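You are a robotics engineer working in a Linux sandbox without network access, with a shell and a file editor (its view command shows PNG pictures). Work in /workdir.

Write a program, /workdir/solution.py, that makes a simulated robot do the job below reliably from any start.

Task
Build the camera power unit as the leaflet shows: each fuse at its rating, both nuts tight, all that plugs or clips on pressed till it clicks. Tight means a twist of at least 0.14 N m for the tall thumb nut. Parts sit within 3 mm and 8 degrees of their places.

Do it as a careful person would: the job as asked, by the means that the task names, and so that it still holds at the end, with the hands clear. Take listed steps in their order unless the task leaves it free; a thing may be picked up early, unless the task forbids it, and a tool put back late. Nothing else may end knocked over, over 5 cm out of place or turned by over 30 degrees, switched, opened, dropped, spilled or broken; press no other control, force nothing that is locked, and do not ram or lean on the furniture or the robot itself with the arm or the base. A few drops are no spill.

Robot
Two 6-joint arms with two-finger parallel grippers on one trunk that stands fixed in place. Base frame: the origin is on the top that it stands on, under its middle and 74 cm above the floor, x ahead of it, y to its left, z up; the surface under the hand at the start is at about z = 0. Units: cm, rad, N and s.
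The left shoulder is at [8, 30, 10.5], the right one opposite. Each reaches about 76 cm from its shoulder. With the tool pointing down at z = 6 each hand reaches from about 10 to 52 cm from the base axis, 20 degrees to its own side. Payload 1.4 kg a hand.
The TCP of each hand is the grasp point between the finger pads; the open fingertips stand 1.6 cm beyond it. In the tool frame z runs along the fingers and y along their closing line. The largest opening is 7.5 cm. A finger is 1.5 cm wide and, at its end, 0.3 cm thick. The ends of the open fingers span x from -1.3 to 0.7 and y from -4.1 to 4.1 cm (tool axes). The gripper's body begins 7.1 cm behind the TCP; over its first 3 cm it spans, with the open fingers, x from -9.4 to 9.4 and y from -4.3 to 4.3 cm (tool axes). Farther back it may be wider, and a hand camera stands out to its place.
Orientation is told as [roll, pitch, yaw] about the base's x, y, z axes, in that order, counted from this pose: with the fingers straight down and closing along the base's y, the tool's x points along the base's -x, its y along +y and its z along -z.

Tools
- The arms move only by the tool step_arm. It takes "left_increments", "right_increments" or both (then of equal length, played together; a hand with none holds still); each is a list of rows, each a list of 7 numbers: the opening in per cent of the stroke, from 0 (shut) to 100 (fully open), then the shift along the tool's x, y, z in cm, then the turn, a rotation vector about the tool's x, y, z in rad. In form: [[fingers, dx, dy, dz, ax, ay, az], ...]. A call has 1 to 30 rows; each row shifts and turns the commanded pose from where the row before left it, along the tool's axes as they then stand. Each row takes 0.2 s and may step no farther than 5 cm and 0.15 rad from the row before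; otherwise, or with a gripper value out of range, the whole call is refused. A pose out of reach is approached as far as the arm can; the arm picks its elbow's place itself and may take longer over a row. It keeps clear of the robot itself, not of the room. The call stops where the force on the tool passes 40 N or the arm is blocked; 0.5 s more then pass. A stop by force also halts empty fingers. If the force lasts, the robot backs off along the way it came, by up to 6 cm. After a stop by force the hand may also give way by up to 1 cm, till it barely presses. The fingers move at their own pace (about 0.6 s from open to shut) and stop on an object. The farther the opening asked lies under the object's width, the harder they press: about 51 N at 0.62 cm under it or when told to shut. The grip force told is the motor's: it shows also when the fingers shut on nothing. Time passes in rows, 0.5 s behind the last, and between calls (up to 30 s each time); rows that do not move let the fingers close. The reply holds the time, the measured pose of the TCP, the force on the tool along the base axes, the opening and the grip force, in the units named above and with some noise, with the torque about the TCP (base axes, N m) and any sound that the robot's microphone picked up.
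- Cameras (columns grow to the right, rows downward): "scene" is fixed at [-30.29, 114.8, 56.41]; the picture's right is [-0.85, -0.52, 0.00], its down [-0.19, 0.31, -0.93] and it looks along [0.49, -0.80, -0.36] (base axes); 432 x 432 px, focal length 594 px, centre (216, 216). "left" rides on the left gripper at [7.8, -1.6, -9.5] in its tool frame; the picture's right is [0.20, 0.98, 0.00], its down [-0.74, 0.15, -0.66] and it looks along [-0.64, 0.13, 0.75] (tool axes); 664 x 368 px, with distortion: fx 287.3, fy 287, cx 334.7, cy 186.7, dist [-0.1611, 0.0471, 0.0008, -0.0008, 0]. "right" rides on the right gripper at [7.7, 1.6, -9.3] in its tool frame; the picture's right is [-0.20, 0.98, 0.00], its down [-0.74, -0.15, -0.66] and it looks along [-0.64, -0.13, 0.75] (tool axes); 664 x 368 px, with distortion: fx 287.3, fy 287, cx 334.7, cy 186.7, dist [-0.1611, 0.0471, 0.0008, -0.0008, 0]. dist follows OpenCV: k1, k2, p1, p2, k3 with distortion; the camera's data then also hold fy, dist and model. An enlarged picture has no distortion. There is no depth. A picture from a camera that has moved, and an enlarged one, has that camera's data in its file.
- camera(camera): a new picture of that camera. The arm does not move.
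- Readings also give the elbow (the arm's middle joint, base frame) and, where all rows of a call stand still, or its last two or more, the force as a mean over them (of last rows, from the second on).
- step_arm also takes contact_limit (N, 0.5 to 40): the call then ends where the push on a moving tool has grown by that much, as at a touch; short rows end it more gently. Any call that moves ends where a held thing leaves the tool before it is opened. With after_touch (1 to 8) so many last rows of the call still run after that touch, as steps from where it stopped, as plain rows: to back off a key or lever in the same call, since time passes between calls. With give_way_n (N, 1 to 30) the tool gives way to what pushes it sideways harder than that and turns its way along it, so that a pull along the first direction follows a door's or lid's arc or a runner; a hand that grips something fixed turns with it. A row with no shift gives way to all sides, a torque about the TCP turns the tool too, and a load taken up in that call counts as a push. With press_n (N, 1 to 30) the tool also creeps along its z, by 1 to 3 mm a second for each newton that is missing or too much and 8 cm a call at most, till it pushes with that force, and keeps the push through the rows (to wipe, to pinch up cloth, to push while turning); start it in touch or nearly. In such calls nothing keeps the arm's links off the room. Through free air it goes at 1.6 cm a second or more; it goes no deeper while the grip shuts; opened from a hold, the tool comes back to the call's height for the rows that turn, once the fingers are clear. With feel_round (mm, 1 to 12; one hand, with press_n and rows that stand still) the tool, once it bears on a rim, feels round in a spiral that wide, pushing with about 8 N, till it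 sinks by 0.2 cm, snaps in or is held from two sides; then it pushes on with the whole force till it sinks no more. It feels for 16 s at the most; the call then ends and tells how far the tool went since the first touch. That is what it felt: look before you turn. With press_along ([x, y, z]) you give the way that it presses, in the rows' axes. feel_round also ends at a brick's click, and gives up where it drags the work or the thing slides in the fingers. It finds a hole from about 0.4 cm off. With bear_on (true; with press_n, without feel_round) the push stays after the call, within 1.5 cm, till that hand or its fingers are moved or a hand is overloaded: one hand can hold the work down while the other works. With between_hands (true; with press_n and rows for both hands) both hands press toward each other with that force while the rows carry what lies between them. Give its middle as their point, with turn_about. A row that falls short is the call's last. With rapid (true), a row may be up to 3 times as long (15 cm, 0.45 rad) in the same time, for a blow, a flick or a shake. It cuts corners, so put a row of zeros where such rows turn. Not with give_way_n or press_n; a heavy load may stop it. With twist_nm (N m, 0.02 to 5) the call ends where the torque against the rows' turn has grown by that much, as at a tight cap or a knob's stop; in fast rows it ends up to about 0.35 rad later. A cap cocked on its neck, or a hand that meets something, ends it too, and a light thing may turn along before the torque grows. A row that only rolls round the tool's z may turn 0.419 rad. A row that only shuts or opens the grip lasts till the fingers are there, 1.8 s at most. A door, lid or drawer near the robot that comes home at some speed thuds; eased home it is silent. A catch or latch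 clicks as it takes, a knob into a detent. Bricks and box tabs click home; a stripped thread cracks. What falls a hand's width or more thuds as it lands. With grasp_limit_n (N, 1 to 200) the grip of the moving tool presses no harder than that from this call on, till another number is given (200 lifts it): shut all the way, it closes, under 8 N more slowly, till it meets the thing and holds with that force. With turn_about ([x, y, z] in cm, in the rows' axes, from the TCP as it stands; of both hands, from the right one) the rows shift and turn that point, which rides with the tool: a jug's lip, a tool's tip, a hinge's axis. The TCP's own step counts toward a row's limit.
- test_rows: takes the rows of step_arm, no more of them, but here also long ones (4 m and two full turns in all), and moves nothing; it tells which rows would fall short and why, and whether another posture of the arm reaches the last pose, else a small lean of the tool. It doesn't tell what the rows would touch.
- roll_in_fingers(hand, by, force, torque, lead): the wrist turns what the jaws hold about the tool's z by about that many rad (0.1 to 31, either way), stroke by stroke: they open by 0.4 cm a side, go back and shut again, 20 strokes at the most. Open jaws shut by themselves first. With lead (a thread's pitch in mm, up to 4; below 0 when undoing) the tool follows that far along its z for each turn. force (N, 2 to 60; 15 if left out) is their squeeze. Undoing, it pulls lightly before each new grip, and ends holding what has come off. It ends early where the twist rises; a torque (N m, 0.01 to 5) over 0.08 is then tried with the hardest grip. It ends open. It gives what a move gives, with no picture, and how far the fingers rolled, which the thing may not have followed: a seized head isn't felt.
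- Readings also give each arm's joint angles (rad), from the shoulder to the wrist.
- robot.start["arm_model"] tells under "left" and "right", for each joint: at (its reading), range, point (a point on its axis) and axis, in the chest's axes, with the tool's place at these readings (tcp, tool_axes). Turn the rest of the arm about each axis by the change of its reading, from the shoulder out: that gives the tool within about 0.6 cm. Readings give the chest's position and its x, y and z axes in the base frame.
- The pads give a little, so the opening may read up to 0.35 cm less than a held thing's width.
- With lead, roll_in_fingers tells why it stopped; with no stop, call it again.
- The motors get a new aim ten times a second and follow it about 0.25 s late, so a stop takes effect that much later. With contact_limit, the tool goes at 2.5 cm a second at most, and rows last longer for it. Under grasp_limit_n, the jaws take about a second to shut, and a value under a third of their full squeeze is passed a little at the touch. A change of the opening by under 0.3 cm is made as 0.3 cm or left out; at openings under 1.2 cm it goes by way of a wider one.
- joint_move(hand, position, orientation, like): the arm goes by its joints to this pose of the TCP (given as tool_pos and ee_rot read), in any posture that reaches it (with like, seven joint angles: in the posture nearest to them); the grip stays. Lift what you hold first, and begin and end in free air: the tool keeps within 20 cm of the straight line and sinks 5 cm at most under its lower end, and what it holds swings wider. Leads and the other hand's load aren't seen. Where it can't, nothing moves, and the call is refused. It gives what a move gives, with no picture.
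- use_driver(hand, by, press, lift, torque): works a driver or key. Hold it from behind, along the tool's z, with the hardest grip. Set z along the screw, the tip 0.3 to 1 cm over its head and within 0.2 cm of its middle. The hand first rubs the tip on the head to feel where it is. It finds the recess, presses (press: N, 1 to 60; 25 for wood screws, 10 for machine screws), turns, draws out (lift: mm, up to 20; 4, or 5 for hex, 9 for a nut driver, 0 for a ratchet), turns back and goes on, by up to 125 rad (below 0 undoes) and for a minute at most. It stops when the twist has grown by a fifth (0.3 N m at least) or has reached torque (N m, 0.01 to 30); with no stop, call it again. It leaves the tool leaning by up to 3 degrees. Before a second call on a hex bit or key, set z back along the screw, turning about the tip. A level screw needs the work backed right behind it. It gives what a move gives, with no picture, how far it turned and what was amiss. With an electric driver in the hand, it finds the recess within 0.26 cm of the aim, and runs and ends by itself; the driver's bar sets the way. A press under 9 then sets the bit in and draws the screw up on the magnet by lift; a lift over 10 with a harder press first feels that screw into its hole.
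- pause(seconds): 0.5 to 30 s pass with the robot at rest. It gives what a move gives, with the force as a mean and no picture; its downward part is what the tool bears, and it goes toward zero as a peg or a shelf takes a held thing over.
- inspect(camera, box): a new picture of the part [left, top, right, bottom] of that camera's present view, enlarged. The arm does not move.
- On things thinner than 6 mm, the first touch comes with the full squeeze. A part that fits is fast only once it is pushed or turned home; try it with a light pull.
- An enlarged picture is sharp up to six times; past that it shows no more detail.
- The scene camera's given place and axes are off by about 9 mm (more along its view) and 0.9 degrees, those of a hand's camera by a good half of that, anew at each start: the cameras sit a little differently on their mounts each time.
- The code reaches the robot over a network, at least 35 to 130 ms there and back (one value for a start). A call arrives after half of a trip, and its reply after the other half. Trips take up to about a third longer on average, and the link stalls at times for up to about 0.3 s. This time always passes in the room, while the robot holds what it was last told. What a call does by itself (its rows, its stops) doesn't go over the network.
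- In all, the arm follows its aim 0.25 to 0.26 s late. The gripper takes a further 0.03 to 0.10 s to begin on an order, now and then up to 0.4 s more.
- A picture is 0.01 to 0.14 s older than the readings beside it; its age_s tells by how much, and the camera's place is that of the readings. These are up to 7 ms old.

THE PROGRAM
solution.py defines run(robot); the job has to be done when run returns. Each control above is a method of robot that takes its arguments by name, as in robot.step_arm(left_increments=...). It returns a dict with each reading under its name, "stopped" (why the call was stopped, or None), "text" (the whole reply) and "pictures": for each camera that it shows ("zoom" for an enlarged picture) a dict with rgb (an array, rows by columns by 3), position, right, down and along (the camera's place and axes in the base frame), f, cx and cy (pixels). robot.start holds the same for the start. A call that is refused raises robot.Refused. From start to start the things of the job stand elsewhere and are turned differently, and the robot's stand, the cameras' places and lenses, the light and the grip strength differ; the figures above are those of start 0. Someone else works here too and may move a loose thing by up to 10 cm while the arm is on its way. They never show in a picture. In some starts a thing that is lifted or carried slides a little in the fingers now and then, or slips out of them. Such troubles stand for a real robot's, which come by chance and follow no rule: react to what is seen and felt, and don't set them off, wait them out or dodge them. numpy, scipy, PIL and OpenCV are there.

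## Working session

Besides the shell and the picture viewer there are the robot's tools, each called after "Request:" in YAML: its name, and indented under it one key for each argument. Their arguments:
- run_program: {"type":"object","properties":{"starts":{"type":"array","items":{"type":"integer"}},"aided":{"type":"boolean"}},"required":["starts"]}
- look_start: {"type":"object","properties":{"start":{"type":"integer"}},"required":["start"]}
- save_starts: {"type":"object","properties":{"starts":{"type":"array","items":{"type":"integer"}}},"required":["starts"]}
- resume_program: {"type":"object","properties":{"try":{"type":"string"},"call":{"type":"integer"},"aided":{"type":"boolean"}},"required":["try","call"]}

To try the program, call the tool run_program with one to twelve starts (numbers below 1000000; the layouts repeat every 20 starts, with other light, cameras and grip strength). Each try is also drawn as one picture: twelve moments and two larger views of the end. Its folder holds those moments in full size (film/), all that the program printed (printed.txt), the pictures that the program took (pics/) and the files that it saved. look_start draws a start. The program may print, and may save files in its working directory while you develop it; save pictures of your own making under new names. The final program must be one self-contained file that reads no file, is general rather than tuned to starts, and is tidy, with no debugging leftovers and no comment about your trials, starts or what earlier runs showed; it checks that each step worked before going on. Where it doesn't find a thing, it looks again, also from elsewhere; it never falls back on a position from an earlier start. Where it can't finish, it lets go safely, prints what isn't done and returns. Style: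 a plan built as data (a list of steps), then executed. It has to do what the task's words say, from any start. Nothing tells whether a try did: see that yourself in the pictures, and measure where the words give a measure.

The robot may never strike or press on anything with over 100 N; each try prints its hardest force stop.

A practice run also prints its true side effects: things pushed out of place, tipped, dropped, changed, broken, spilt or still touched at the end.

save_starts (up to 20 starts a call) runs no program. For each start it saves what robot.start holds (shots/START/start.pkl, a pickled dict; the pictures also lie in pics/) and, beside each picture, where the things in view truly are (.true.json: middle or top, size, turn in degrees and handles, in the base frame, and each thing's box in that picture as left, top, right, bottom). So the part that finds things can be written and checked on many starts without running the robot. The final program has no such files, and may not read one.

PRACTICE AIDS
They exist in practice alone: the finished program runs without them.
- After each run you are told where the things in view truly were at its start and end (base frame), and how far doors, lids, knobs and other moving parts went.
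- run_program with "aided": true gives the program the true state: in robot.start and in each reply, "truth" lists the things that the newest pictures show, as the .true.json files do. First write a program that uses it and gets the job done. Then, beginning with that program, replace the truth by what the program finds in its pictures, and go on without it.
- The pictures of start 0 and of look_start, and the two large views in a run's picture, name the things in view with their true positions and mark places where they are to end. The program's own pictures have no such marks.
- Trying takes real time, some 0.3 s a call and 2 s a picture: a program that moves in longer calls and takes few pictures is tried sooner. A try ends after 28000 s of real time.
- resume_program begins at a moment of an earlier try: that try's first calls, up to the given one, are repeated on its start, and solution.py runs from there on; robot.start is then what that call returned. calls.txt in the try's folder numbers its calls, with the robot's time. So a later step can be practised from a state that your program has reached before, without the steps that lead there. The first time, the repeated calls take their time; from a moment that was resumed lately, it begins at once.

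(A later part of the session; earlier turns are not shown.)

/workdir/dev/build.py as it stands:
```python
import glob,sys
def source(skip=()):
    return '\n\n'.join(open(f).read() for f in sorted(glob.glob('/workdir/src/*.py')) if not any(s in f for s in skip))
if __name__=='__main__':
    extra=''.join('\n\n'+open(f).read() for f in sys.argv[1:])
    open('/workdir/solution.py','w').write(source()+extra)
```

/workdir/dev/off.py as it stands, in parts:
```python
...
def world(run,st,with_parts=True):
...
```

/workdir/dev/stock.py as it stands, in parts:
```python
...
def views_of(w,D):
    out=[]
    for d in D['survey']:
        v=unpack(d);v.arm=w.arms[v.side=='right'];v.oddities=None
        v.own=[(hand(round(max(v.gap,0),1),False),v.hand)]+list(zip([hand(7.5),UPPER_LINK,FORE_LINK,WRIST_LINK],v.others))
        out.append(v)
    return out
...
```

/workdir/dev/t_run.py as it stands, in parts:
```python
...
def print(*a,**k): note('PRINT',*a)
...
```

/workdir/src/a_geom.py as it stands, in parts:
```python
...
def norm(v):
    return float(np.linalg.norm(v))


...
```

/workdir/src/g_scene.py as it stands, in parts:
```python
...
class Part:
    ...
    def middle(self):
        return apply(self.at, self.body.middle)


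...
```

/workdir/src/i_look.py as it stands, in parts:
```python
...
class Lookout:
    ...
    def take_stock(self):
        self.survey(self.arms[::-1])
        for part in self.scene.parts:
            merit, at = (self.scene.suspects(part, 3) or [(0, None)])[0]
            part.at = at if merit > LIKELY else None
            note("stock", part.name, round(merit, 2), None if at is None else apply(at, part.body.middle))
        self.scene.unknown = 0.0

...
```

```bash
cd /workdir; cat src/d_vision2.py src/c_parts.py; cat dev/t_aid.py dev/t_run.py dev/t1.py dev/off.py dev/stock.py
```

```text
# ======================================================================== recognising a part in pictures

SIGHTLINES = spiral(200)


def paint_likeness(seen, paint):
    """How well a colour in the picture agrees with a paint in light or shade, from 0 to 1."""
    a, b = seen.sum(-1, keepdims=True) + 30, paint.sum(-1, keepdims=True) + 30
    hue = (((seen + 10) / a - (paint + 10) / b) ** 2).sum(-1)
    light = np.log(a / b)[..., 0]
    return np.exp(-hue / (2 * 0.09 ** 2) - np.maximum(np.maximum(light - 0.05, -light - 0.7), 0) ** 2 / (2 * 0.25 ** 2))


class Looks:
    """For each sightline: points spread over the faces of a body that show, and points on its edges that show."""

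    FACES, EDGES = 60, 60

    def __init__(self, body):
        self.paints = np.unique([p.colour for p in body.pieces], axis=0)
        order = np.arange(6 * self.FACES * 4)
        disc = np.sqrt((order + 0.5) / len(order))[:, None] * np.c_[np.cos(GOLDEN * order), np.sin(GOLDEN * order)]
        faces, paint, area, edges, along = [], [], [], [], []
        for line in SIGHTLINES:
            away = 14 + 2 * body.radius
            view = View({"rgb": np.zeros((600, 600, 1)), "f": 280 * away / body.radius / 1.1, "cx": 300, "cy": 300},
                        pose(turn_onto(Z, -line), body.middle + away * line), 1)
            rays = view.rays(300 + 280 * disc)
            reach, _, colour = body.cast(view.eye, rays)
            hit = np.flatnonzero(np.isfinite(reach))
            area.append(len(hit) / len(order) * math.pi * (1.1 * body.radius) ** 2)
            hit = hit[np.linspace(0, len(hit) - 1, self.FACES).astype(int)]
            faces.append(view.eye + rays[hit] * reach[hit, None])
            paint.append(np.abs(colour[hit, None] - self.paints).sum(2).argmin(1))
            shown = Edges(view, body, EYE, [], self.EDGES)
            some = np.linspace(0, len(shown.points) - 1, self.EDGES).astype(int)
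            edges.append(shown.points[some])
            along.append(unit(np.diff(body.ends[shown.edge[some]], axis=1)[:, 0]))
        self.paint, self.area, self.along = np.array(paint), np.array(area), np.array(along, np.float32)
        self.points = np.float32(np.concatenate([faces, edges], 1) - body.middle)
        self.area /= self.area.mean()


looks = functools.lru_cache(None)(Looks)


class Clues:
    """A small picture centred on a place, as maps of what speaks for each paint and for edges of each direction."""

    SIZE, BINS = 160, 12

    def __init__(self, view, body, place, reach, scene):
        self.looks, self.eye = looks(body), view.eye
        self.turn = view.at[:3, :3] @ turn_onto(Z, unit(apply(inv(view.at), place)))
        self.scale = self.SIZE / 2 / (1.1 * body.radius + reach)
        self.f = self.scale * norm(place - view.eye)
        grid = np.stack(np.meshgrid(*[np.arange(self.SIZE) - self.SIZE / 2] * 2), -1) / self.f
        rays = unit(np.dstack([grid, np.ones(grid.shape[:2])])) @ self.turn.T
        pixels = view.project(view.eye + rays)
        seen = view.colours(pixels, max(0.45 * view.f / self.f, 0.4))
        distance, _, behind, which = (x.reshape(*seen.shape[:2], *x.shape[1:])
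                                      for x in cast([*scene, *view.own], view.eye, rays.reshape(-1, 3)))
        hidden = (distance < norm(place - view.eye) - body.radius - reach) | ~view.holds(pixels.reshape(-1, 2)).reshape(which.shape)
        usual = paint_likeness(seen, behind) * (which >= 0)
        usual = cv2.dilate(usual, np.ones((3, 3)))
        self.paints = np.float32([np.where(hidden, 0, 1.3 * paint_likeness(seen, p) * (1 - 0.77 * usual) - 0.3)
                                  for p in self.looks.paints])
        level = cv2.GaussianBlur(np.linalg.norm(seen, axis=2), (0, 0), 1) + 30
        dx, dy = (cv2.Sobel(seen, -1, *d) / (4 * level[..., None]) for d in ((1, 0), (0, 1)))
        a, b = (dx * dx - dy * dy).sum(2), 2 * (dx * dy).sum(2)
        strength, heading = np.hypot(a, b), np.arctan2(b, a)
        strength = strength / (strength + 0.09 ** 2) * (cv2.dilate(np.uint8(hidden), np.ones((5, 5))) == 0)
        self.edges = np.float32([strength * np.exp(4 * (np.cos(heading - 2 * math.pi * k / self.BINS) - 1))
                                 for k in range(self.BINS)])

    def soften(self, slack):
        """Make the maps forgive a pose that is off by about slack cm."""
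        width = max(slack * self.scale, 0.7)
        disc = cv2.getStructuringElement(cv2.MORPH_ELLIPSE, (2 * int(width) + 1,) * 2)
        edges = [cv2.GaussianBlur(cv2.dilate(e, disc), (0, 0), 0.6 * width) for e in self.edges]
        usual = cv2.GaussianBlur(np.mean(edges, 0), (0, 0), 2 * width)
        self.maps = np.float32([*(e - 0.7 * usual for e in edges),
                                *(cv2.GaussianBlur(p, (0, 0), 0.5 * width) for p in self.paints)]).ravel()

    def pixels(self, local):
        return local[..., :2] / local[..., 2:] * np.float32(self.f)

    def rate(self, turns, middles):
        """The merit of each turn of the body with each of the places given for its middle."""
        middles = np.float32((middles - self.eye) @ self.turn)
        turns, anchor = np.float32(self.turn.T @ turns), middles.mean(1, keepdims=True)
        line = ((-anchor @ turns)[:, 0] @ np.float32(SIGHTLINES.T)).argmax(1)
        back, faces = turns.transpose(0, 2, 1), self.looks.FACES
        local = self.looks.points[line] @ back + anchor
        along = self.looks.along[line] @ back
        along = along[..., :2] - local[:, faces:, :2] * (along[..., 2:] / local[:, faces:, 2:])
        bins = np.rint(np.arctan2(along[..., 0], -along[..., 1]) * (self.BINS / math.pi)).astype(int) % self.BINS
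        spots = self.pixels(local) + self.SIZE / 2
        shifts = np.rint(self.pixels(middles) - self.pixels(anchor)).astype(np.int32) @ np.int32([1, self.SIZE])
        index = np.clip(np.rint(spots), 0, self.SIZE - 1).astype(np.int32) @ np.int32([1, self.SIZE])
        index += np.c_[self.BINS + self.looks.paint[line], bins] * self.SIZE ** 2
        found = self.maps.take(index[:, None] + shifts[..., None], mode="clip")
        size = self.looks.area[line, None]
        return found[..., :faces].mean(2) * size + 1.6 * found[..., faces:].mean(2) * size ** 0.3


def improve(clues, body, at, along, about, rounds=3):
    """Try poses about at, closer and closer; gives the best merit and its pose."""
    turn, middle, cov = at[:3, :3], apply(at, body.middle), np.diag(np.r_[[along] * 3, [about] * 3] ** 2)
    for _ in range(rounds):
        steps = RANDOM.standard_normal((250, 6)) @ np.linalg.cholesky(cov).T
        steps[0] = 0
        turns = Rotation.from_rotvec(steps[:, 3:]).as_matrix() @ turn
        merit = np.mean([c.rate(turns, middle + steps[:, None, :3])[:, 0] for c in clues], 0)
        best = steps[np.argsort(-merit)[:16]]
        step, cov = best[:4].mean(0), 0.8 * np.cov(best.T) + 0.1 * cov
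        turn, middle = rot(step[3:]) @ turn, middle + step[:3]
    return merit.max(), pose(turn, middle) @ shift(-body.middle)


def guesses(clues, body, turns, place, reach, relief, seeds=(), alike=EYE[None]):
    """The likeliest different poses of a body that lies within reach of a place, each with its merit."""
    slack = 0.05 + 0.06 * body.radius
    line = np.arange(-int(reach / slack / 2), int(reach / slack / 2) + 1) * 2 * slack
    offsets = np.array([(x, y, 0) for x in line for y in line if math.hypot(x, y) <= reach + slack]) + place * (1, 1, 0)
    for c in clues:
        c.soften(slack)
    skin, found = body.outline(body.radius / 2.5) - body.middle, []
    for some in np.array_split(turns, len(turns) * len(offsets) // 20000 + 1):
        points = skin @ some.transpose(0, 2, 1)
        points = np.take_along_axis(points, np.argsort(points[..., 2:], 1)[:, :24], 1)
        middles = np.tile(offsets, (len(some), 1, 1))
        middles[..., 2] = (relief.height(points[:, None] + offsets[:, None]) - points[:, None, :, 2]).max(2)
        merit = np.mean([c.rate(some, middles) for c in clues], 0)
        found += [(m.max(), pose(turn, at[m.argmax()])) for m, turn, at in zip(merit, some, middles)]
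    found = [(merit, at @ shift(-body.middle)) for merit, at in distinct(found, alike, 20)] + [(0, at) for at in seeds]
    for keep, share in ((8, 1.0), (8, 0.4)):
        for c in clues:
            c.soften(slack * share * 0.7)
        found = distinct([improve(clues, body, at, 1.3 * slack * share, 0.12 * share) for _, at in found], alike, keep)
    return found


def distinct(found, alike, count):
    """The best of these (merit, pose) whose poses are clearly turned against each other."""
    chosen, turns = [], np.zeros((0, 9))
    for merit, at in sorted(found, key=lambda f: -f[0]):
        if len(chosen) < count and (turns @ at[:3, :3].ravel() < 2.75).all():
            chosen.append((merit, at))
            turns = np.vstack([turns, (at @ alike)[:, :3, :3].reshape(-1, 9)])
    return chosen
# ======================================================================== the parts
# Each is given as it stands in the unit: x away from the robot, z up from the face that it rests on there.

BRASS, YELLOW, LEMON, BLUE, RED = (170, 130, 40), (240, 200, 47), (250, 235, 90), (75, 132, 232), (212, 65, 60)
ORANGE, PURPLE, GREY, INK, ZINC = (240, 145, 80), (142, 80, 215), (150, 154, 162), (66, 66, 70), (200, 200, 205)
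TILTS = np.array([rot(Z * yaw) @ turn_onto(up, Z) for up in spiral(100) for yaw in np.arange(24) * math.pi / 12])


class Kind:
    """A kind of part.

    grips: boxes (x, y, z from, z to) with the axes that the fingers may close along;
    rests, perches: its directions that point up when it lies steadily, or just lies;
    turns: how often it repeats in a turn about its z;
    holders: where it can be stood on the job board; entry: how far it sinks from first touch to its seat;
    telltale: the side whose marks tell it from its twin, the pose with the same outline.
    """

    def __init__(self, pieces, grips, rests, perches=(), turns=1, holders=(), entry=0.0, squeeze=200, fastening="click",
                 telltale=None):
        self.body, self.entry, self.squeeze, self.fastening = Body(pieces), entry, squeeze, fastening
        self.grips = [(np.array([-x / 2, -y / 2, z0]), np.array([x / 2, y / 2, z1]), axis)
                      for (x, y, z0, z1), axes in grips for axis in axes]
        self.rests, self.steady = np.array([turn_onto(unit(up), Z) for up in (*rests, *perches)]), len(rests)
        self.alike = np.array([spin(Z * 2 * math.pi * k / turns) for k in range(turns)])
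        self.holders = [shift(at) @ spin(Z * yaw) for at in holders for yaw in (0, math.pi)[:1 + (turns == 1)]]
        self.points, self.telltale = self.body.outline(0.4), telltale
        self.twin = spin(Z * math.pi) if turns == 1 else shift(Z * self.body.high[2]) @ spin(Y * math.pi)


def plug(colour, dx, dy, key, length):
    def outline(x, y, cut):
        return np.array([(x, y), (x, -y), (cut - x, -y), (-x, cut - y), (-x, y - cut), (cut - x, y)])

    full, tip = outline(dx / 2, dy / 2, key), outline(dx / 2 - 0.087, dy / 2 - 0.087, key - 0.05)
    return loft(colour, (full, 0), (full, 0.12 - length), (tip, -length))


def fuse(colour):
    blades = [loft(STEEL, (rect(0.14, 0.53, 0, y), 0), (rect(0.14, 0.53, 0, y), -0.56), (rect(0.04, 0.46, 0, y), -0.68))
              for y in (0.47, -0.47)]
    return Kind([prism(colour, rect(0.5, 1.84), 0, 1.04, 0.06), prism(colour, rect(0.555, 1.9), 1.04, 1.24, 0.05), *blades],
                [((0.52, 1.87, 0, 1.24), (0, 1))], (X, -X), (), 2, [(-0.5, y, 1.635) for y in HOLDER_Y], 0.68)


FUSES = {2: fuse(GREY), 3: fuse(PURPLE), 5: fuse(ORANGE), 10: fuse(RED)}
MODULE = Kind([prism(ZINC, rect(5.09, 7.88), 0, 2.8, 0.08), patch(LEMON, rect(1.607, 6.78, -1.264), 2, 2.8),
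               *(piece for side in (1, -1) for piece in (prism(ZINC, rect(1.77, 2.02, 1.22, side * 4.95), 0, 0.2),
                                                         patch(INK, ring(0.305, 1.2, side * 5.1, 12), 2, 0.2)))],
              [((5.09, 3, 0.4, 2.8), (0,))], (Z,), entry=STUD_TOP - FLOOR_TOP, fastening=None, telltale=Z)
NUT = Kind([prism(BRASS, ring(1.118, n=24), 2.78, 3.9, 0.06), prism(BRASS, ring(0.582), 0, 2.78, 0.04),
            patch(INK, ring(0.33, n=12), 2, 0)],
           [((2.2, 0.3, 2.75, 3.9), (0,))], ((1, 0, 0.193),), (Z, -Z), 24, [(x, 17, BOARD_TOP) for x in (6.5, 12.5)], 1.15,
           fastening="thread")
RELAY = Kind([prism(BLUE, rect(2.744, 2.075), 0.5, 3.41, 0.08), prism(INK, rect(2.8, 2.143), 0, 0.5, 0.04),
              plug(INK, 2.22, 1.625, 0.415, 0.6), patch(ORANGE, rect(0.504, 1.218, -0.914), 2, 3.41)],
             [((2.75, 2.08, 0.6, 3.41), (0, 1))], (X, -X, Y, -Y, -Z), (Z,), 1, [(-1, -18.5, 1.585)], 0.6, telltale=Z)
BUZZER = Kind([prism(INK, ring(1.05, n=24), 0, 1.304, 0.1), patch(GREY, ring(0.205, n=12), 2, 1.304),
               loft(ZINC, (ring(0.397), 0), (ring(0.397), -0.64), (ring(0.318), -0.725))],
              [((2.1, 0.3, 0, 1.3), (0,))], (-Z,), (X, Z), 24, [(-1, -25, 1.695)], 0.72)
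TAMPER = Kind([prism(RED, rect(1.193, 2.8), 0, 1.5, 0.08), prism(STEEL, rect(0.408, 2.2, 0, -0.206), 1.5, 1.613),
               plug(INK, 0.818, 1.829, 0.328, 0.708)],
              [((1.193, 2.8, 0, 1.5), (0, 1))], (X, -X), (Y, -Y, Z), 1, [(-1, -31.5, 1.695)], 0.7, telltale=Z)
GUARD = Kind([prism(YELLOW, rect(1.47, 13), 2.57, 2.87, 0.05), *walls(YELLOW, rect(1.47, 13), rect(0.95, 12.45), 0, 2.57, 0.001),
              patch((90, 72, 15), rect(0.95, 12.45), 2, 0)],
             [((1.47, 12, 0, 2.87), (0, 2))], (X, -X, Z), (-Z,), 2, entry=2.43, squeeze=40, telltale=-Z)
TERMINAL = Kind([prism(GREEN, rect(1.24, 1.64), 0, 1.5, 0.07), plug(GREEN, 0.793, 1.504, 0.311, 0.796),
                 *(patch(INK, rect(0.495, 0.336, 0.084, y), 2, 1.5) for y in (-0.502, 0, 0.502)),
                 *(patch(INK, ring(0.17, y, 0.65, 8), 0, -0.62) for y in (-0.502, 0, 0.502))],
                [((1.24, 1.64, 0, 1.5), (0, 1))], (X, -X, Y, -Y), (Z, -Z), 1, [(-6.5, y, 1.793) for y in HOLDER_Y], 0.8,
                telltale=-X)
BATTERY = Kind([prism(BLACK, rect(9.7, 4.265), 0, 5.173, 0.1),
                *(patch(colour, rect(0.884, 0.884, 3.9, y), 2, 5.173) for colour, y in ((RED, 1.24), (ZINC, -1.24))),
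                *(patch(colour, rect(8.09, z1 - z0, 0, (z0 + z1) / 2), 1, y) for y in (2.133, -2.133)
                  for colour, z0, z1 in ((WHITE, 0.871, 3.587), ((60, 95, 200), 3.587, 4.455)))],
               [((3, 4.265, 2, 5.173), (1,))], (Z,), (Y, -Y), entry=1.0, fastening=None, telltale=Z)
CLIP = Kind([prism(WHITE, rect(2.36, 5.1), 0, 0.424, 0.08),
             *(loft(WHITE, (rect(2.4, 0.36, 0, side * 2.385), 0), (rect(2.4, 0.36, 0, side * 2.385), -4.08),
                    (rect(2.4, 0.235, 0, side * 2.447), -4.3)) for side in (1, -1))],
            [((2.4, 5.13, -1.8, 0.424), (1,))], (X, -X), (Y, -Y, Z, -Z), 2, entry=4.3, squeeze=40)
TRUE={}
NAMES={'supply module':MODULE,'standby block battery':BATTERY,'purple blade fuse':FUSES[3],'red blade fuse':FUSES[10],'grey blade fuse':FUSES[2],'orange blade fuse':FUSES[5],
 'terminal block':TERMINAL,'fuse guard':GUARD,'plug-in relay':RELAY,'round buzzer':BUZZER,'tamper contact':TAMPER,'tall thumb nut':NUT}
class Spy:
    def __init__(s,robot):
        s.r=robot;s.start=robot.start;s.Refused=robot.Refused;s.things=[];s.first=[];s.n=0;s.add(robot.start)
    def add(s,reply):
        for t in reply.get('truth') or []:
            c=np.array(t.get('centre',t.get('top',[0,0,0])))
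            s.things=[u for u in s.things if u['name']!=t['name'] or (t['name'] in('terminal block','tall thumb nut') and norm(np.array(u['centre'])-c)>0.5)]+[t]
    def __getattr__(s,name):
        def call(**k):
            r=getattr(s.r,name)(**k);s.n+=1;s.add(r);return r
        return call
def kind_of(t): return NAMES.get(t['name'],CLIP if 'clip' in t['name'] else None)
def to_bench(w):
    c=[t for t in w.robot.things if 'chassis' in t['name']]
    base=np.mean([nudged(a.linkage.foot,a.linkage.errors[:6])@inv(a.foot) for a in w.arms],0)
    off=base[:3,3];off=np.array([min((-26.5,-31.5,-36.5),key=lambda x:abs(x-off[0])),min((2,-3,-8),key=lambda x:abs(x-off[1])),0])
    return off
def true_candidates(self,part,views,oddities,count):
    w=ROBOT[0];off=to_bench(w)
    P=[np.array(t['centre'])+off for t in w.robot.things[::-1] if kind_of(t) is part.kind]
    P=[p for p in P if p[2]<8 and not any(o.at is not None and o is not part and norm(o.middle-p)<0.9 for o in self.parts)
       and not any(k is part.kind and norm(p-q)<0.6 for k,q in self.mistaken)]
    return np.array(P[:1]).reshape(-1,3)
def aid():
    Scene.candidates=true_candidates;Scene.oddities=lambda s,v:1
    vh=Scene.vacant_holders
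    def suspects(self,part,count):
        out=[]
        for place in self.candidates(part,0,0,0):
            views=self.best_views(self.views,place,part.body.radius,2)
            if views:
                m,at=self.recognise(part,views,place,0.5)[0];out.append((max(m,0.75),at))
            else: out.append((0.75,shift(place-part.body.middle)))
        return out
    Scene.suspects=suspects
MODULES=None
def layout(w):
    m=[t for t in w.robot.things if t['name']=='standby block battery'][0]['centre'];g=[t for t in w.robot.things if t['name']=='supply module'][0]['centre']
    return min(LAYOUTS,key=lambda k:norm(np.r_[m[:2],g[:2]]-LAYOUTS[k]))
SEATS=[('supply module',(4.6,5.7,1.5)),('thumb nut',(5.8,10.8,1.7)),('thumb nut',(5.8,0.6,1.7)),('relay',(-5.5,-3.8,2.9)),('buzzer',(-1.4,-3.8,2.9)),('tamper contact',(5,-4,2.4)),
 *[(f'{a} A fuse',(-2,y,3.3)) for a,y in zip((3,10,2,5),ROW_Y)],('fuse guard',(-2,5.1,2.1)),*[('terminal block',(-5.8,y,3.0)) for y in ROW_Y],('battery',(0,-9.4,1.5)),('battery clip',(0,-9.4,6.68))]
def run(robot):
    aid();spy=Spy(robot);w=Worker(spy);ROBOT.append(w);extra={}
    try:
        w.get_bearings();w.take_stock();extra.update(stock=[p.at for p in w.scene.parts])
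        extra.update(truth=list(spy.things),off=to_bench(w),survey=[pack(v,'survey') for v in w.scene.views]);lay=layout(w);note('layout',lay)
        for i in GROUPS[lay%len(GROUPS)]:
            name,seat=SEATS[i];part=[p for p in w.scene.parts if p.name==name and not p.seated][0];note('=====',name,'call',spy.n)
            w.limit=time.time()+LIMIT
            try: w.bring(part,shift(seat));note('DONE',name)
            except (Trouble,TimeoutError) as e:
                note('FAILED',name,e);part.seated=True
                if any(a.load for a in w.arms): break
    except Exception: note('FAILED',traceback.format_exc()[-700:])
    finally: dump(w,extra)
_loc=Worker.locate
def locate(self,part):
    if time.time()>self.limit: raise TimeoutError('limit')
    _loc(self,part)
Worker.locate=locate
LAYOUTS={0: [45.5, -12.0, 46.3, 36.8], 1: [45.5, -22.0, 46.9, 26.9], 2: [40.5, -17.0, 38.6, 27.8], 3: [45.5, -22.0, 53.4, 26.7], 4: [45.5, -22.0, 48.1, 23.0], 5: [40.5, -22.0, 44.5, 28.6], 6: [45.5, -22.0, 53.6, 28.2], 7: [48.0, -18.8, 50.1, 31.2], 8: [49.3, -21.7, 46.1, 32.1], 9: [48.5, -17.6, 49.3, 31.9], 10: [40.5, -22.0, 45.1, 28.1], 11: [40.5, -22.0, 36.2, 24.2], 12: [32.6, -16.8, 43.6, 32.2], 13: [45.5, -22.0, 50.4, 28.8], 14: [40.5, -17.0, 41.5, 30.0], 15: [46.8, -22.2, 49.8, 27.2], 16: [45.5, -22.0, 51.8, 27.4], 17: [40.5, -17.0, 41.5, 30.0], 18: [42.3, -21.7, 46.3, 29.8], 19: [45.5, -22.0, 45.0, 30.9]}
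import pickle,time,traceback
np.set_printoptions(precision=2,suppress=True,linewidth=200)
SAY=print;LOG=open('log.txt','w')
def print(*a,**k): note('PRINT',*a)
T0=time.time();ROBOT=[]
def note(*things):
    t=max(a.reply['time_s'] for a in ROBOT[0].arms) if ROBOT else 0
    line=' '.join(map(str,(f'[{t:4.0f} {time.time()-T0:4.0f}]',*things))).replace('np.float64','')
    LOG.write(re.sub(r'  +',' ',line)+'\n');LOG.flush()
    if things[0] in('DONE','FAILED'): SAY(line)
def pack(v,tag):
    d={k:x for k,x in v.__dict__.items() if k not in('arm','own','found','rgb','valid','oddities')}
    d.update(side=v.arm.side,tag=tag,rgb=np.clip(v.rgb*0.8,0,255).astype('u1'),valid=np.packbits(v.valid),gap=getattr(v,'gap',v.arm.gap),hand=v.own[0][1] if v.own else None,others=[at for _,at in v.own[1:]])
    return d
def keep(view,part,at,tag):
    d=pack(view,tag);d.update(name=part.name,part_at=at,time=max(a.reply['time_s'] for a in ROBOT[0].arms));KEPT.append(d)
def dump(w,extra={}):
    pickle.dump(dict(V=KEPT,**extra,parts=[(p.name,p.at) for p in w.scene.parts],
        link={a.side:a.linkage.__dict__ for a in w.arms}),open('views.pkl','wb'))
GROUPS=[(0,1,2),(0,2,1)];LIMIT=400;EXPERIMENT=55;SQUEEZE=15
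from tools import *
class Rb: pass
def world(run,st,with_parts=True):
    V,D=loadviews(run,st)
    rb=Rb();rb.start=pickle.load(open(f'/workdir/shots/{int(st)%20}/start.pkl','rb'))
    w=Worker(rb);sc=w.scene;sc.unknown=0
    for a in w.arms: a.linkage.__dict__.update(D['link'][a.side])
    base=nudged(w.arms[0].linkage.foot,w.arms[0].linkage.errors[:6])@inv(w.arms[0].foot)
    sc.scenery.append((TRUNK,base));sc.fixed.add(TRUNK,base)
    if with_parts:
        for p,(n,at) in zip(sc.parts,D['parts']): p.at=at
    return w,V,D
SEATS=[('supply module',(4.6,5.7,1.5)),('thumb nut',(5.8,10.8,1.7)),('thumb nut',(5.8,0.6,1.7)),('relay',(-5.5,-3.8,2.9)),('buzzer',(-1.4,-3.8,2.9)),('tamper contact',(5,-4,2.4)),
 *[(f'{a} A fuse',(-2,y,3.3)) for a,y in zip((3,10,2,5),ROW_Y)],('fuse guard',(-2,5.1,2.1)),*[('terminal block',(-5.8,y,3.0)) for y in ROW_Y],('battery',(0,-9.4,1.5)),('battery clip',(0,-9.4,6.68))]
"""True poses of the parts in the survey views of earlier runs (truth place + recognise) -> stock/S.pkl"""
from off import *
import os
exec(open('t_aid.py').read().split('class Spy')[0])
def kind_of(t): return NAMES.get(t['name'],CLIP if 'clip' in t['name'] else None)
import sol
sol.note=lambda *a:None
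def views_of(w,D):
    out=[]
    for d in D['survey']:
        v=unpack(d);v.arm=w.arms[v.side=='right'];v.oddities=None
        v.own=[(hand(round(max(v.gap,0),1),False),v.hand)]+list(zip([hand(7.5),UPPER_LINK,FORE_LINK,WRIST_LINK],v.others))
        out.append(v)
    return out
if __name__=='__main__':
  os.makedirs('stock',exist_ok=True)
  for run,st in [(17,s) for s in range(8)]+[(18,s) for s in range(8,16)]+[(19,16)]:
    w,V,D=world(run,st,False);sc=w.scene;sc.views=views_of(w,D);res=[]
    for p in sc.parts:
        P=[np.array(t['centre'])+D['off'] for t in D['truth'][::-1] if kind_of(t) is p.kind]
        P=[q for q in P if q[2]<8 and not any(o.at is not None and norm(o.middle-q)<0.9 for o in sc.parts)]
        if not P: print(st,p.name,'no truth');res.append((p.name,None,None,0));continue
        views=sc.best_views(sc.views,P[0],p.body.radius,3)
        if not views: print(st,p.name,'no view',P[0]);res.append((p.name,P[0],None,0));continue
        m,at=sc.recognise(p,views,P[0],0.4)[0];p.at=sc.settled(p,at,views[0].eye);res.append((p.name,P[0],p.at,m))
        if m<0.9 or len(views)<2: print(st,p.name,round(m,2),len(views),P[0])
    pickle.dump(res,open(f'stock/{st}.pkl','wb'));print(st,'done',len(sc.views),flush=True)
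```

```bash
cd /workdir; cat dev/tools.py dev/sol.py | cut -c1-220; cat src/c_bench.py | sed -n 1,62p
```

```text
from sol import *
def campose(c):
    u,_,v=np.linalg.svd(np.c_[c['right'],c['down'],c['along']]);return pose(u@v,c['position'])
def draw(view,items,scene=(),scale=1,count=1500):
    im=np.clip(view.rgb,0,255).astype('u1')
    im=cv2.resize(im,None,fx=scale,fy=scale,interpolation=cv2.INTER_CUBIC)
    for i,(body,at) in enumerate(items):
        e=Edges(view,body,at,list(scene)+[x for j,x in enumerate(items) if j!=i],count)
        for p in (e.pixels+0.5)*scale-0.5:
            u,v=np.rint(p).astype(int)
            if 0<=v<im.shape[0] and 0<=u<im.shape[1]: im[v,u]=(255,0,255)
            if scale>=2: im[v:v+2,u:u+2]=(255,0,255)
    return im[::-1,::-1].copy()
def sheet(ims,out='/workdir/v/a.png',cols=3,labels=None,scale=1):
    if scale!=1: ims=[cv2.resize(i,None,fx=scale,fy=scale,interpolation=cv2.INTER_AREA) for i in ims]
    h=max(i.shape[0] for i in ims);w=max(i.shape[1] for i in ims)
    W=np.zeros((h*((len(ims)+cols-1)//cols),w*cols,3),'u1')
    for j,i in enumerate(ims):
        y,x=j//cols*h,j%cols*w
        W[y:y+i.shape[0],x:x+i.shape[1]]=i
        if labels: cv2.putText(W,str(labels[j]),(x+3,y+14),0,0.45,(255,255,0))
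    cv2.imwrite(out,W[...,::-1])
def calibrate(make,P,obs,free=None,iters=4,prior=0.3,count=700,wide=(2.5,1.5,1,0.7),verbose=True):
    """obs: list of dict(view, at, spread, scene). Joint fit of the model's numbers and the poses."""
    P=dict(P);P0=dict(P);free=free or list(P)
    for it in range(iters):
        body=make(P)
        dE=[]
        for k in free:
            b2=make({**P,k:P[k]+1e-3})
            dE.append((np.array([(q.corners[a],q.corners[b]) for p,q in zip(body.pieces,b2.pieces) for a,b,_,_ in p.edges])-body.ends)/1e-3)
        dE=np.array(dE);G=[]
        for o in obs:
            f=fit([o['view']],body,o['at'],o['spread'],o.get('scene',()));o['at']=f.at;o['support']=f.support
            o['spread']=spread_of(f.at,0.05,0.005,body.middle)
            e=Edges(o['view'],body,f.at,o.get('scene',()),count)
            if len(e.points)<10 or f.support<0.12: continue
            d=dE[:,e.edge];d=d[:,:,0]*(1-e.share[:,None])+d[:,:,1]*e.share[:,None]
            G.append((o,np.c_[(d*e.gradient).sum(2).T,e.jacobian],*e.search(1)))
        n=len(free);x=np.zeros(n+6*len(G));off=np.array([P[k]-P0[k] for k in free])
        for w in (wide if it<iters-1 else (1,0.7,0.6,0.6)):
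          for _ in range(2):
            H=np.zeros((len(x),len(x)));g=np.zeros(len(x));H[:n,:n]=np.eye(n)/prior**2;g[:n]=-(off+x[:n])/prior**2;rs=[]
            for i,(o,Jm,rating,place) in enumerate(G):
                ix=np.r_[:n,n+6*i:n+6*i+6]
                miss=place-(Jm@x[ix])[:,None];near=rating*np.exp(-miss**2/2/w**2);t=near.sum(1);wt=t/(t+.15)
                r=(near*miss).sum(1)/(t+1e-9)
                H[np.ix_(ix,ix)]+=(Jm.T*wt)@Jm;g[ix]+=Jm.T@(wt*r);rs.append(np.sqrt((wt*r*r).sum()/wt.sum()))
                H[ix[n:],ix[n:]]+=1
            x+=np.linalg.solve(H,g)
        for i,k in enumerate(free): P[k]+=x[i]
        for i,(o,*_) in enumerate(G): o['at']=nudged(o['at'],x[n+6*i:n+6*i+6])
        if verbose: print('iter',it,'rms',np.mean(rs).round(3),'support',np.round([o['support'] for o in obs],2))
    sd=np.sqrt(np.diag(np.linalg.inv(H)))[:n]
    if verbose: print('  '.join(f'{k}={P[k]:.3f}({s*1000:.0f})' for k,s in zip(free,sd)))
    return P
def loadpic(f):
    c=json.load(open(f[:-4]+'.json'));c['rgb']=cv2.imread(f)[...,::-1].copy();return c
def calibrate2(make,P,groups,free=None,iters=4,prior=0.1,count=700,wide=(2.5,1.5,1,0.7),pose_sd=(1,1,1,.2,.2,.2),pace=1):
    """groups: list of dict(at, obs=[dict(view,arg,scene)]); one pose per group; make(P,arg)."""
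    P=dict(P);P0=dict(P);free=free or list(P)
    for g in groups: g['at0']=g['at']
    for it in range(iters):
        cache={};G=[];last=it>=iters-2
        for gi,g in enumerate(groups):
          for o in g['obs']:
            a=o.get('arg')
            if a not in cache:
                body=make(P,a);dE=[]
                for k in free:
                    b2=make({**P,k:P[k]+1e-3},a)
                    dE.append((np.array([(q.corners[i],q.corners[j]) for p,q in zip(body.pieces,b2.pieces) for i,j,_,_ in p.edges])-body.ends)/1e-3)
                cache[a]=body,np.array(dE)
            body,dE=cache[a]
            e=Edges(o['view'],body,g['at'],o.get('scene',()),count)
            if len(e.points)<10: continue
            d=dE[:,e.edge];d=d[:,:,0]*(1-e.share[:,None])+d[:,:,1]*e.share[:,None]
            G.append((gi,np.c_[(d*e.gradient).sum(2).T,e.jacobian],*e.search(1 if last else pace)))
        n=len(free);x=np.zeros(n+6*len(groups));off=np.r_[[P[k]-P0[k] for k in free],np.concatenate([step_between(g['at0'],g['at']) for g in groups])]
        pr=1/np.r_[np.full(n,prior),np.concatenate([g.get('sd',pose_sd) for g in groups])]**2
        for w in (wide if not last else (1.5,1,0.7,0.6)):
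          for _ in range(2):
            H=np.diag(pr);gr=-(off+x)*pr;rs=[];su=[]
            for i,Jm,rating,place in G:
                ix=np.r_[:n,n+6*i:n+6*i+6]
                miss=place-(Jm@x[ix])[:,None];near=rating*np.exp(-miss**2/2/w**2);t=near.sum(1);wt=t/(t+.15)/(w/0.6)**2*0.3
                r=(near*miss).sum(1)/(t+1e-9)
                H[np.ix_(ix,ix)]+=(Jm.T*wt)@Jm;gr[ix]+=Jm.T@(wt*r);rs.append(np.sqrt((wt*r*r).sum()/(wt.sum()+1e-9)));su.append((rating*np.exp(-miss**2/2)).max(1).mean())
            x+=np.linalg.solve(H,gr)
        for i,k in enumerate(free): P[k]+=x[i]
        for i,g in enumerate(groups): g['at']=nudged(g['at'],x[n+6*i:n+6*i+6])
    print('rms',np.mean(rs).round(3),'support',np.round(su,2))
    sd=np.sqrt(np.diag(np.linalg.inv(H)))[:n]
    print('  '.join(f'{k}={P[k]:.3f}({s*1000:.0f})' for k,s in zip(free,sd)))
    return P
class NS:
    def __init__(s,P): s.__dict__.update(P)
def unpack(d):
    v=View.__new__(View);v.own=[];v.__dict__.update(d);v.rgb=d['rgb'].astype(np.float32)/0.8
    v.valid=np.unpackbits(d['valid'])[:v.rgb.shape[0]*v.rgb.shape[1]].reshape(v.rgb.shape[:2]);return v
def loadviews(run,start="*"):
    D=pickle.load(open(glob.glob(f'/workdir/runs/{run:03d}_start{start}/views.pkl')[0],'rb'));return [unpack(d) for d in D['V']],D
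import glob
def topdown(v,x0,x1,y0,y1,z,s=30,grid=1):
    xs=np.arange(x1,x0,-1/s);ys=np.arange(y1,y0,-1/s)
    P=np.stack([*np.meshgrid(xs,ys,indexing='ij'),np.full((len(xs),len(ys)),z)],-1)
    px=v.project(P);im=np.clip(v.colours(px)*0.85,0,255).astype('u1').copy()
    im[v.holds(px.reshape(-1,2)).reshape(im.shape[:2])==0]=0
    for x in np.arange(np.ceil(x0),x1,grid):
        r=min(int((x1-x)*s),im.shape[0]-1);im[r,::4]=(255,255,0);cv2.putText(im,f'{x:g}',(0,r),0,0.35,(255,0,255))
    for y in np.arange(np.ceil(y0),y1,grid):
        c=int((y1-y)*s);im[::4,min(c,im.shape[1]-1)]=(255,255,0);cv2.putText(im,f'{y:g}',(c,im.shape[0]-3),0,0.35,(255,0,255))
    return im
def crop(v,c,r,s=300,im=None):
    p=v.project(c);h=r*v.f/norm(v.eye-c)
    M=np.array([[-s/2/h,0,s/2+p[0]*s/2/h],[0,-s/2/h,s/2+p[1]*s/2/h]])
    return cv2.warpAffine(np.clip(v.rgb*0.9,0,255).astype('u1') if im is None else im,M,(s,s),flags=cv2.INTER_CUBIC)
import glob as _g
for _f in sorted(_g.glob('/workdir/src/*.py')):
    exec(compile(open(_f).read(),_f,'exec'),globals())
import pickle,json,sys,time
np.set_printoptions(precision=3,suppress=True,linewidth=200)
# ======================================================================== the bench
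# Everything is given in the frame of the chassis: under its middle, on the table, x away from the robot.

BLACK, DARK, STEEL, WHITE = (80, 80, 85), (85, 85, 90), (225, 225, 228), (245, 245, 245)
GREEN, PCB_GREEN, BOARD_BLUE, WOOD = (80, 200, 100), (55, 125, 75), (85, 120, 170), (200, 160, 115)
TABLE_GREY, SHIRT = (215, 215, 215), (200, 105, 60)
BOARD_TOP, FLOOR_TOP, PCB_TOP, WALL_TOP = 0.9, 1.5, 2.1, 3.3
FUSE_X, TERMINAL_X, ROW_Y = -2.0, -5.8, (10.2, 6.8, 3.4, 0.0)
STUDS, STUD_TOP = ((5.8, 10.8), (5.8, 0.6)), 2.7
HOLDER_Y = (18.5, 23.0, 27.5, 32.0)


def socket(colour, x, y, outer, inner, z0, z1, lead=0.09):
    return walls(colour, rect(*outer, x, y), rect(*inner, x, y), z0, z1, lead)


def stud(x, y, radius, z0, z1):
    foot, tip = ring(radius, x, y, 12), ring(radius - 0.08, x, y, 12)
    return loft((200, 200, 205), (foot, z0), (foot, z1 - 0.12), (tip, z1))


def chassis_pieces():
    pieces = [prism(STEEL, outline, BOARD_TOP, WALL_TOP - 0.01, 0.06) for side in (1, -1)
              for outline in (rect(0.395, 25.99, side * 8.3), rect(16.99, 0.395, 0, side * 12.8))]
    pieces += [prism(STEEL, rect(16.2, 25.2), BOARD_TOP, FLOOR_TOP),
               prism(PCB_GREEN, rect(8.39, 17.61, -3.795, 3.3), FLOOR_TOP, PCB_TOP + 0.01)]
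    for y in ROW_Y:
        pieces += socket(BLACK, FUSE_X, y, (0.807, 2.147), (0.2, 1.545), PCB_TOP, 3.293)
        pieces += socket(GREEN, TERMINAL_X, y, (1.267, 1.989), (0.86, 1.58), PCB_TOP, 3.0)
    pieces += socket(BLACK, -5.5, -3.8, (2.884, 2.286), (2.28, 1.68), PCB_TOP, 2.897)
    pieces += socket(BLACK, 5.0, -4.0, (1.485, 2.483), (0.88, 1.88), FLOOR_TOP, 2.393)
    pieces += socket(BLACK, 0.0, -9.4, (10.633, 5.232), (9.86, 4.46), FLOOR_TOP, 2.495)
    pieces += walls(WHITE, ring(0.806, -1.4, -3.8, 14), ring(0.434, -1.4, -3.8, 14), PCB_TOP, 2.895, 0.09)
    return pieces + [stud(x, y, 0.247, FLOOR_TOP, STUD_TOP) for x, y in STUDS]


def board_pieces():
    """The job board under the chassis, with the holders for the parts."""
    pieces = [prism(WOOD, rect(26.97, 71.98, 2.5), 0, BOARD_TOP, 0.1),
              prism(BOARD_BLUE, rect(26.18, 71.19, 2.5), 0.8, BOARD_TOP + 0.02)]
    holders = [(x, y, size, top) for y in HOLDER_Y
               for x, size, top in ((-0.5, (1.246, 2.593), 1.635), (-6.5, (1.909, 2.626), 1.793))]
    holders += [(-1, -18.5, (3.338, 2.728), 1.585), (-1, -25, (1.925, 1.925), 1.695), (-1, -31.5, (1.922, 2.921), 1.695)]
    for x, y, size, top in holders:
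        pieces += socket(BLACK, x, y, size, np.subtract(size, 1.01), BOARD_TOP, top, 0.001)
    return pieces + [stud(x, 17, 0.215, BOARD_TOP, 2.1) for x in (6.5, 12.5)]


CHASSIS, BENCH = Body(chassis_pieces()), Body(chassis_pieces() + board_pieces())
TABLE = Body([prism(TABLE_GREY, rect(75, 110, -8, 0), -3, 0)])
TRUNK = Body([prism(DARK, ring(7, n=12), 0, 60)] + [piece for y in (30, -30) for piece in (
    prism(DARK, rect(7.8, 20.8, 5.8, y), 0, 1), prism(DARK, ring(5.2, 6, y, 8), 0, 14))])
SHIRT_FOOT = np.array([(-3.5, 47), (-2.5, 44), (3, 40), (9, 39), (19, 39.5), (22, 58), (8, 63), (-1, 57)])
SCENERY = Body([loft(WHITE, (rect(17, 43, 26.5, 0), 0), (rect(6, 43, 30, 0), 27)), prism(WHITE, rect(8, 130, 34), 0, 30),
                loft(SHIRT, (SHIRT_FOOT, 0), (SHIRT_FOOT, 6), (0.75 * SHIRT_FOOT + (2.6, 12.6), 14.3))])


# ======================================================================== the hand
# In the tool frame; gap is the distance between the pads.


# height, back, front, inner face, outer face at the back and at the front
```

```bash
cd /workdir/dev; cat > b_det.py <<'E'
"""Offline benchmark of the stock-taking against stock/S.pkl"""
from stock import *
RUNS={**{s:17 for s in range(8)},**{s:18 for s in range(8,16)},16:19}
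def load(st):
    w,V,D=world(RUNS[st],st,False);w.scene.views=views_of(w,D);return w,D,pickle.load(open(f'stock/{st}.pkl','rb'))
if __name__=='__main__':
  for st in map(int,sys.argv[1:]):
    w,D,res=load(st);sc=w.scene;t=time.time();w.survey=lambda arms:None;sc.unknown=7
    w.take_stock();bad=[]
    for p in sc.parts:
        T=[r[1] for r in res if r[0]==p.name and r[1] is not None]
        if p.at is None: bad.append(p.name+' missed')
        elif not T or min(norm((p.middle-q)[:2]) for q in T)>0.8+0.2*p.body.radius: bad.append(f'{p.name} WRONG {p.middle.round(0)}')
    print(st,round(time.time()-t),bad,flush=True)
E
(OMP_NUM_THREADS=1 python3 b_det.py $(seq 0 16) > /tmp/det0.txt 2>&1 &)
cd ..; echo 'GROUPS=[(0,1,2),(0,2,1)];LIMIT=600' > dev/t1.py; python3 dev/build.py dev/t_run.py dev/t_aid.py dev/t1.py
```

```text
(no output)
```

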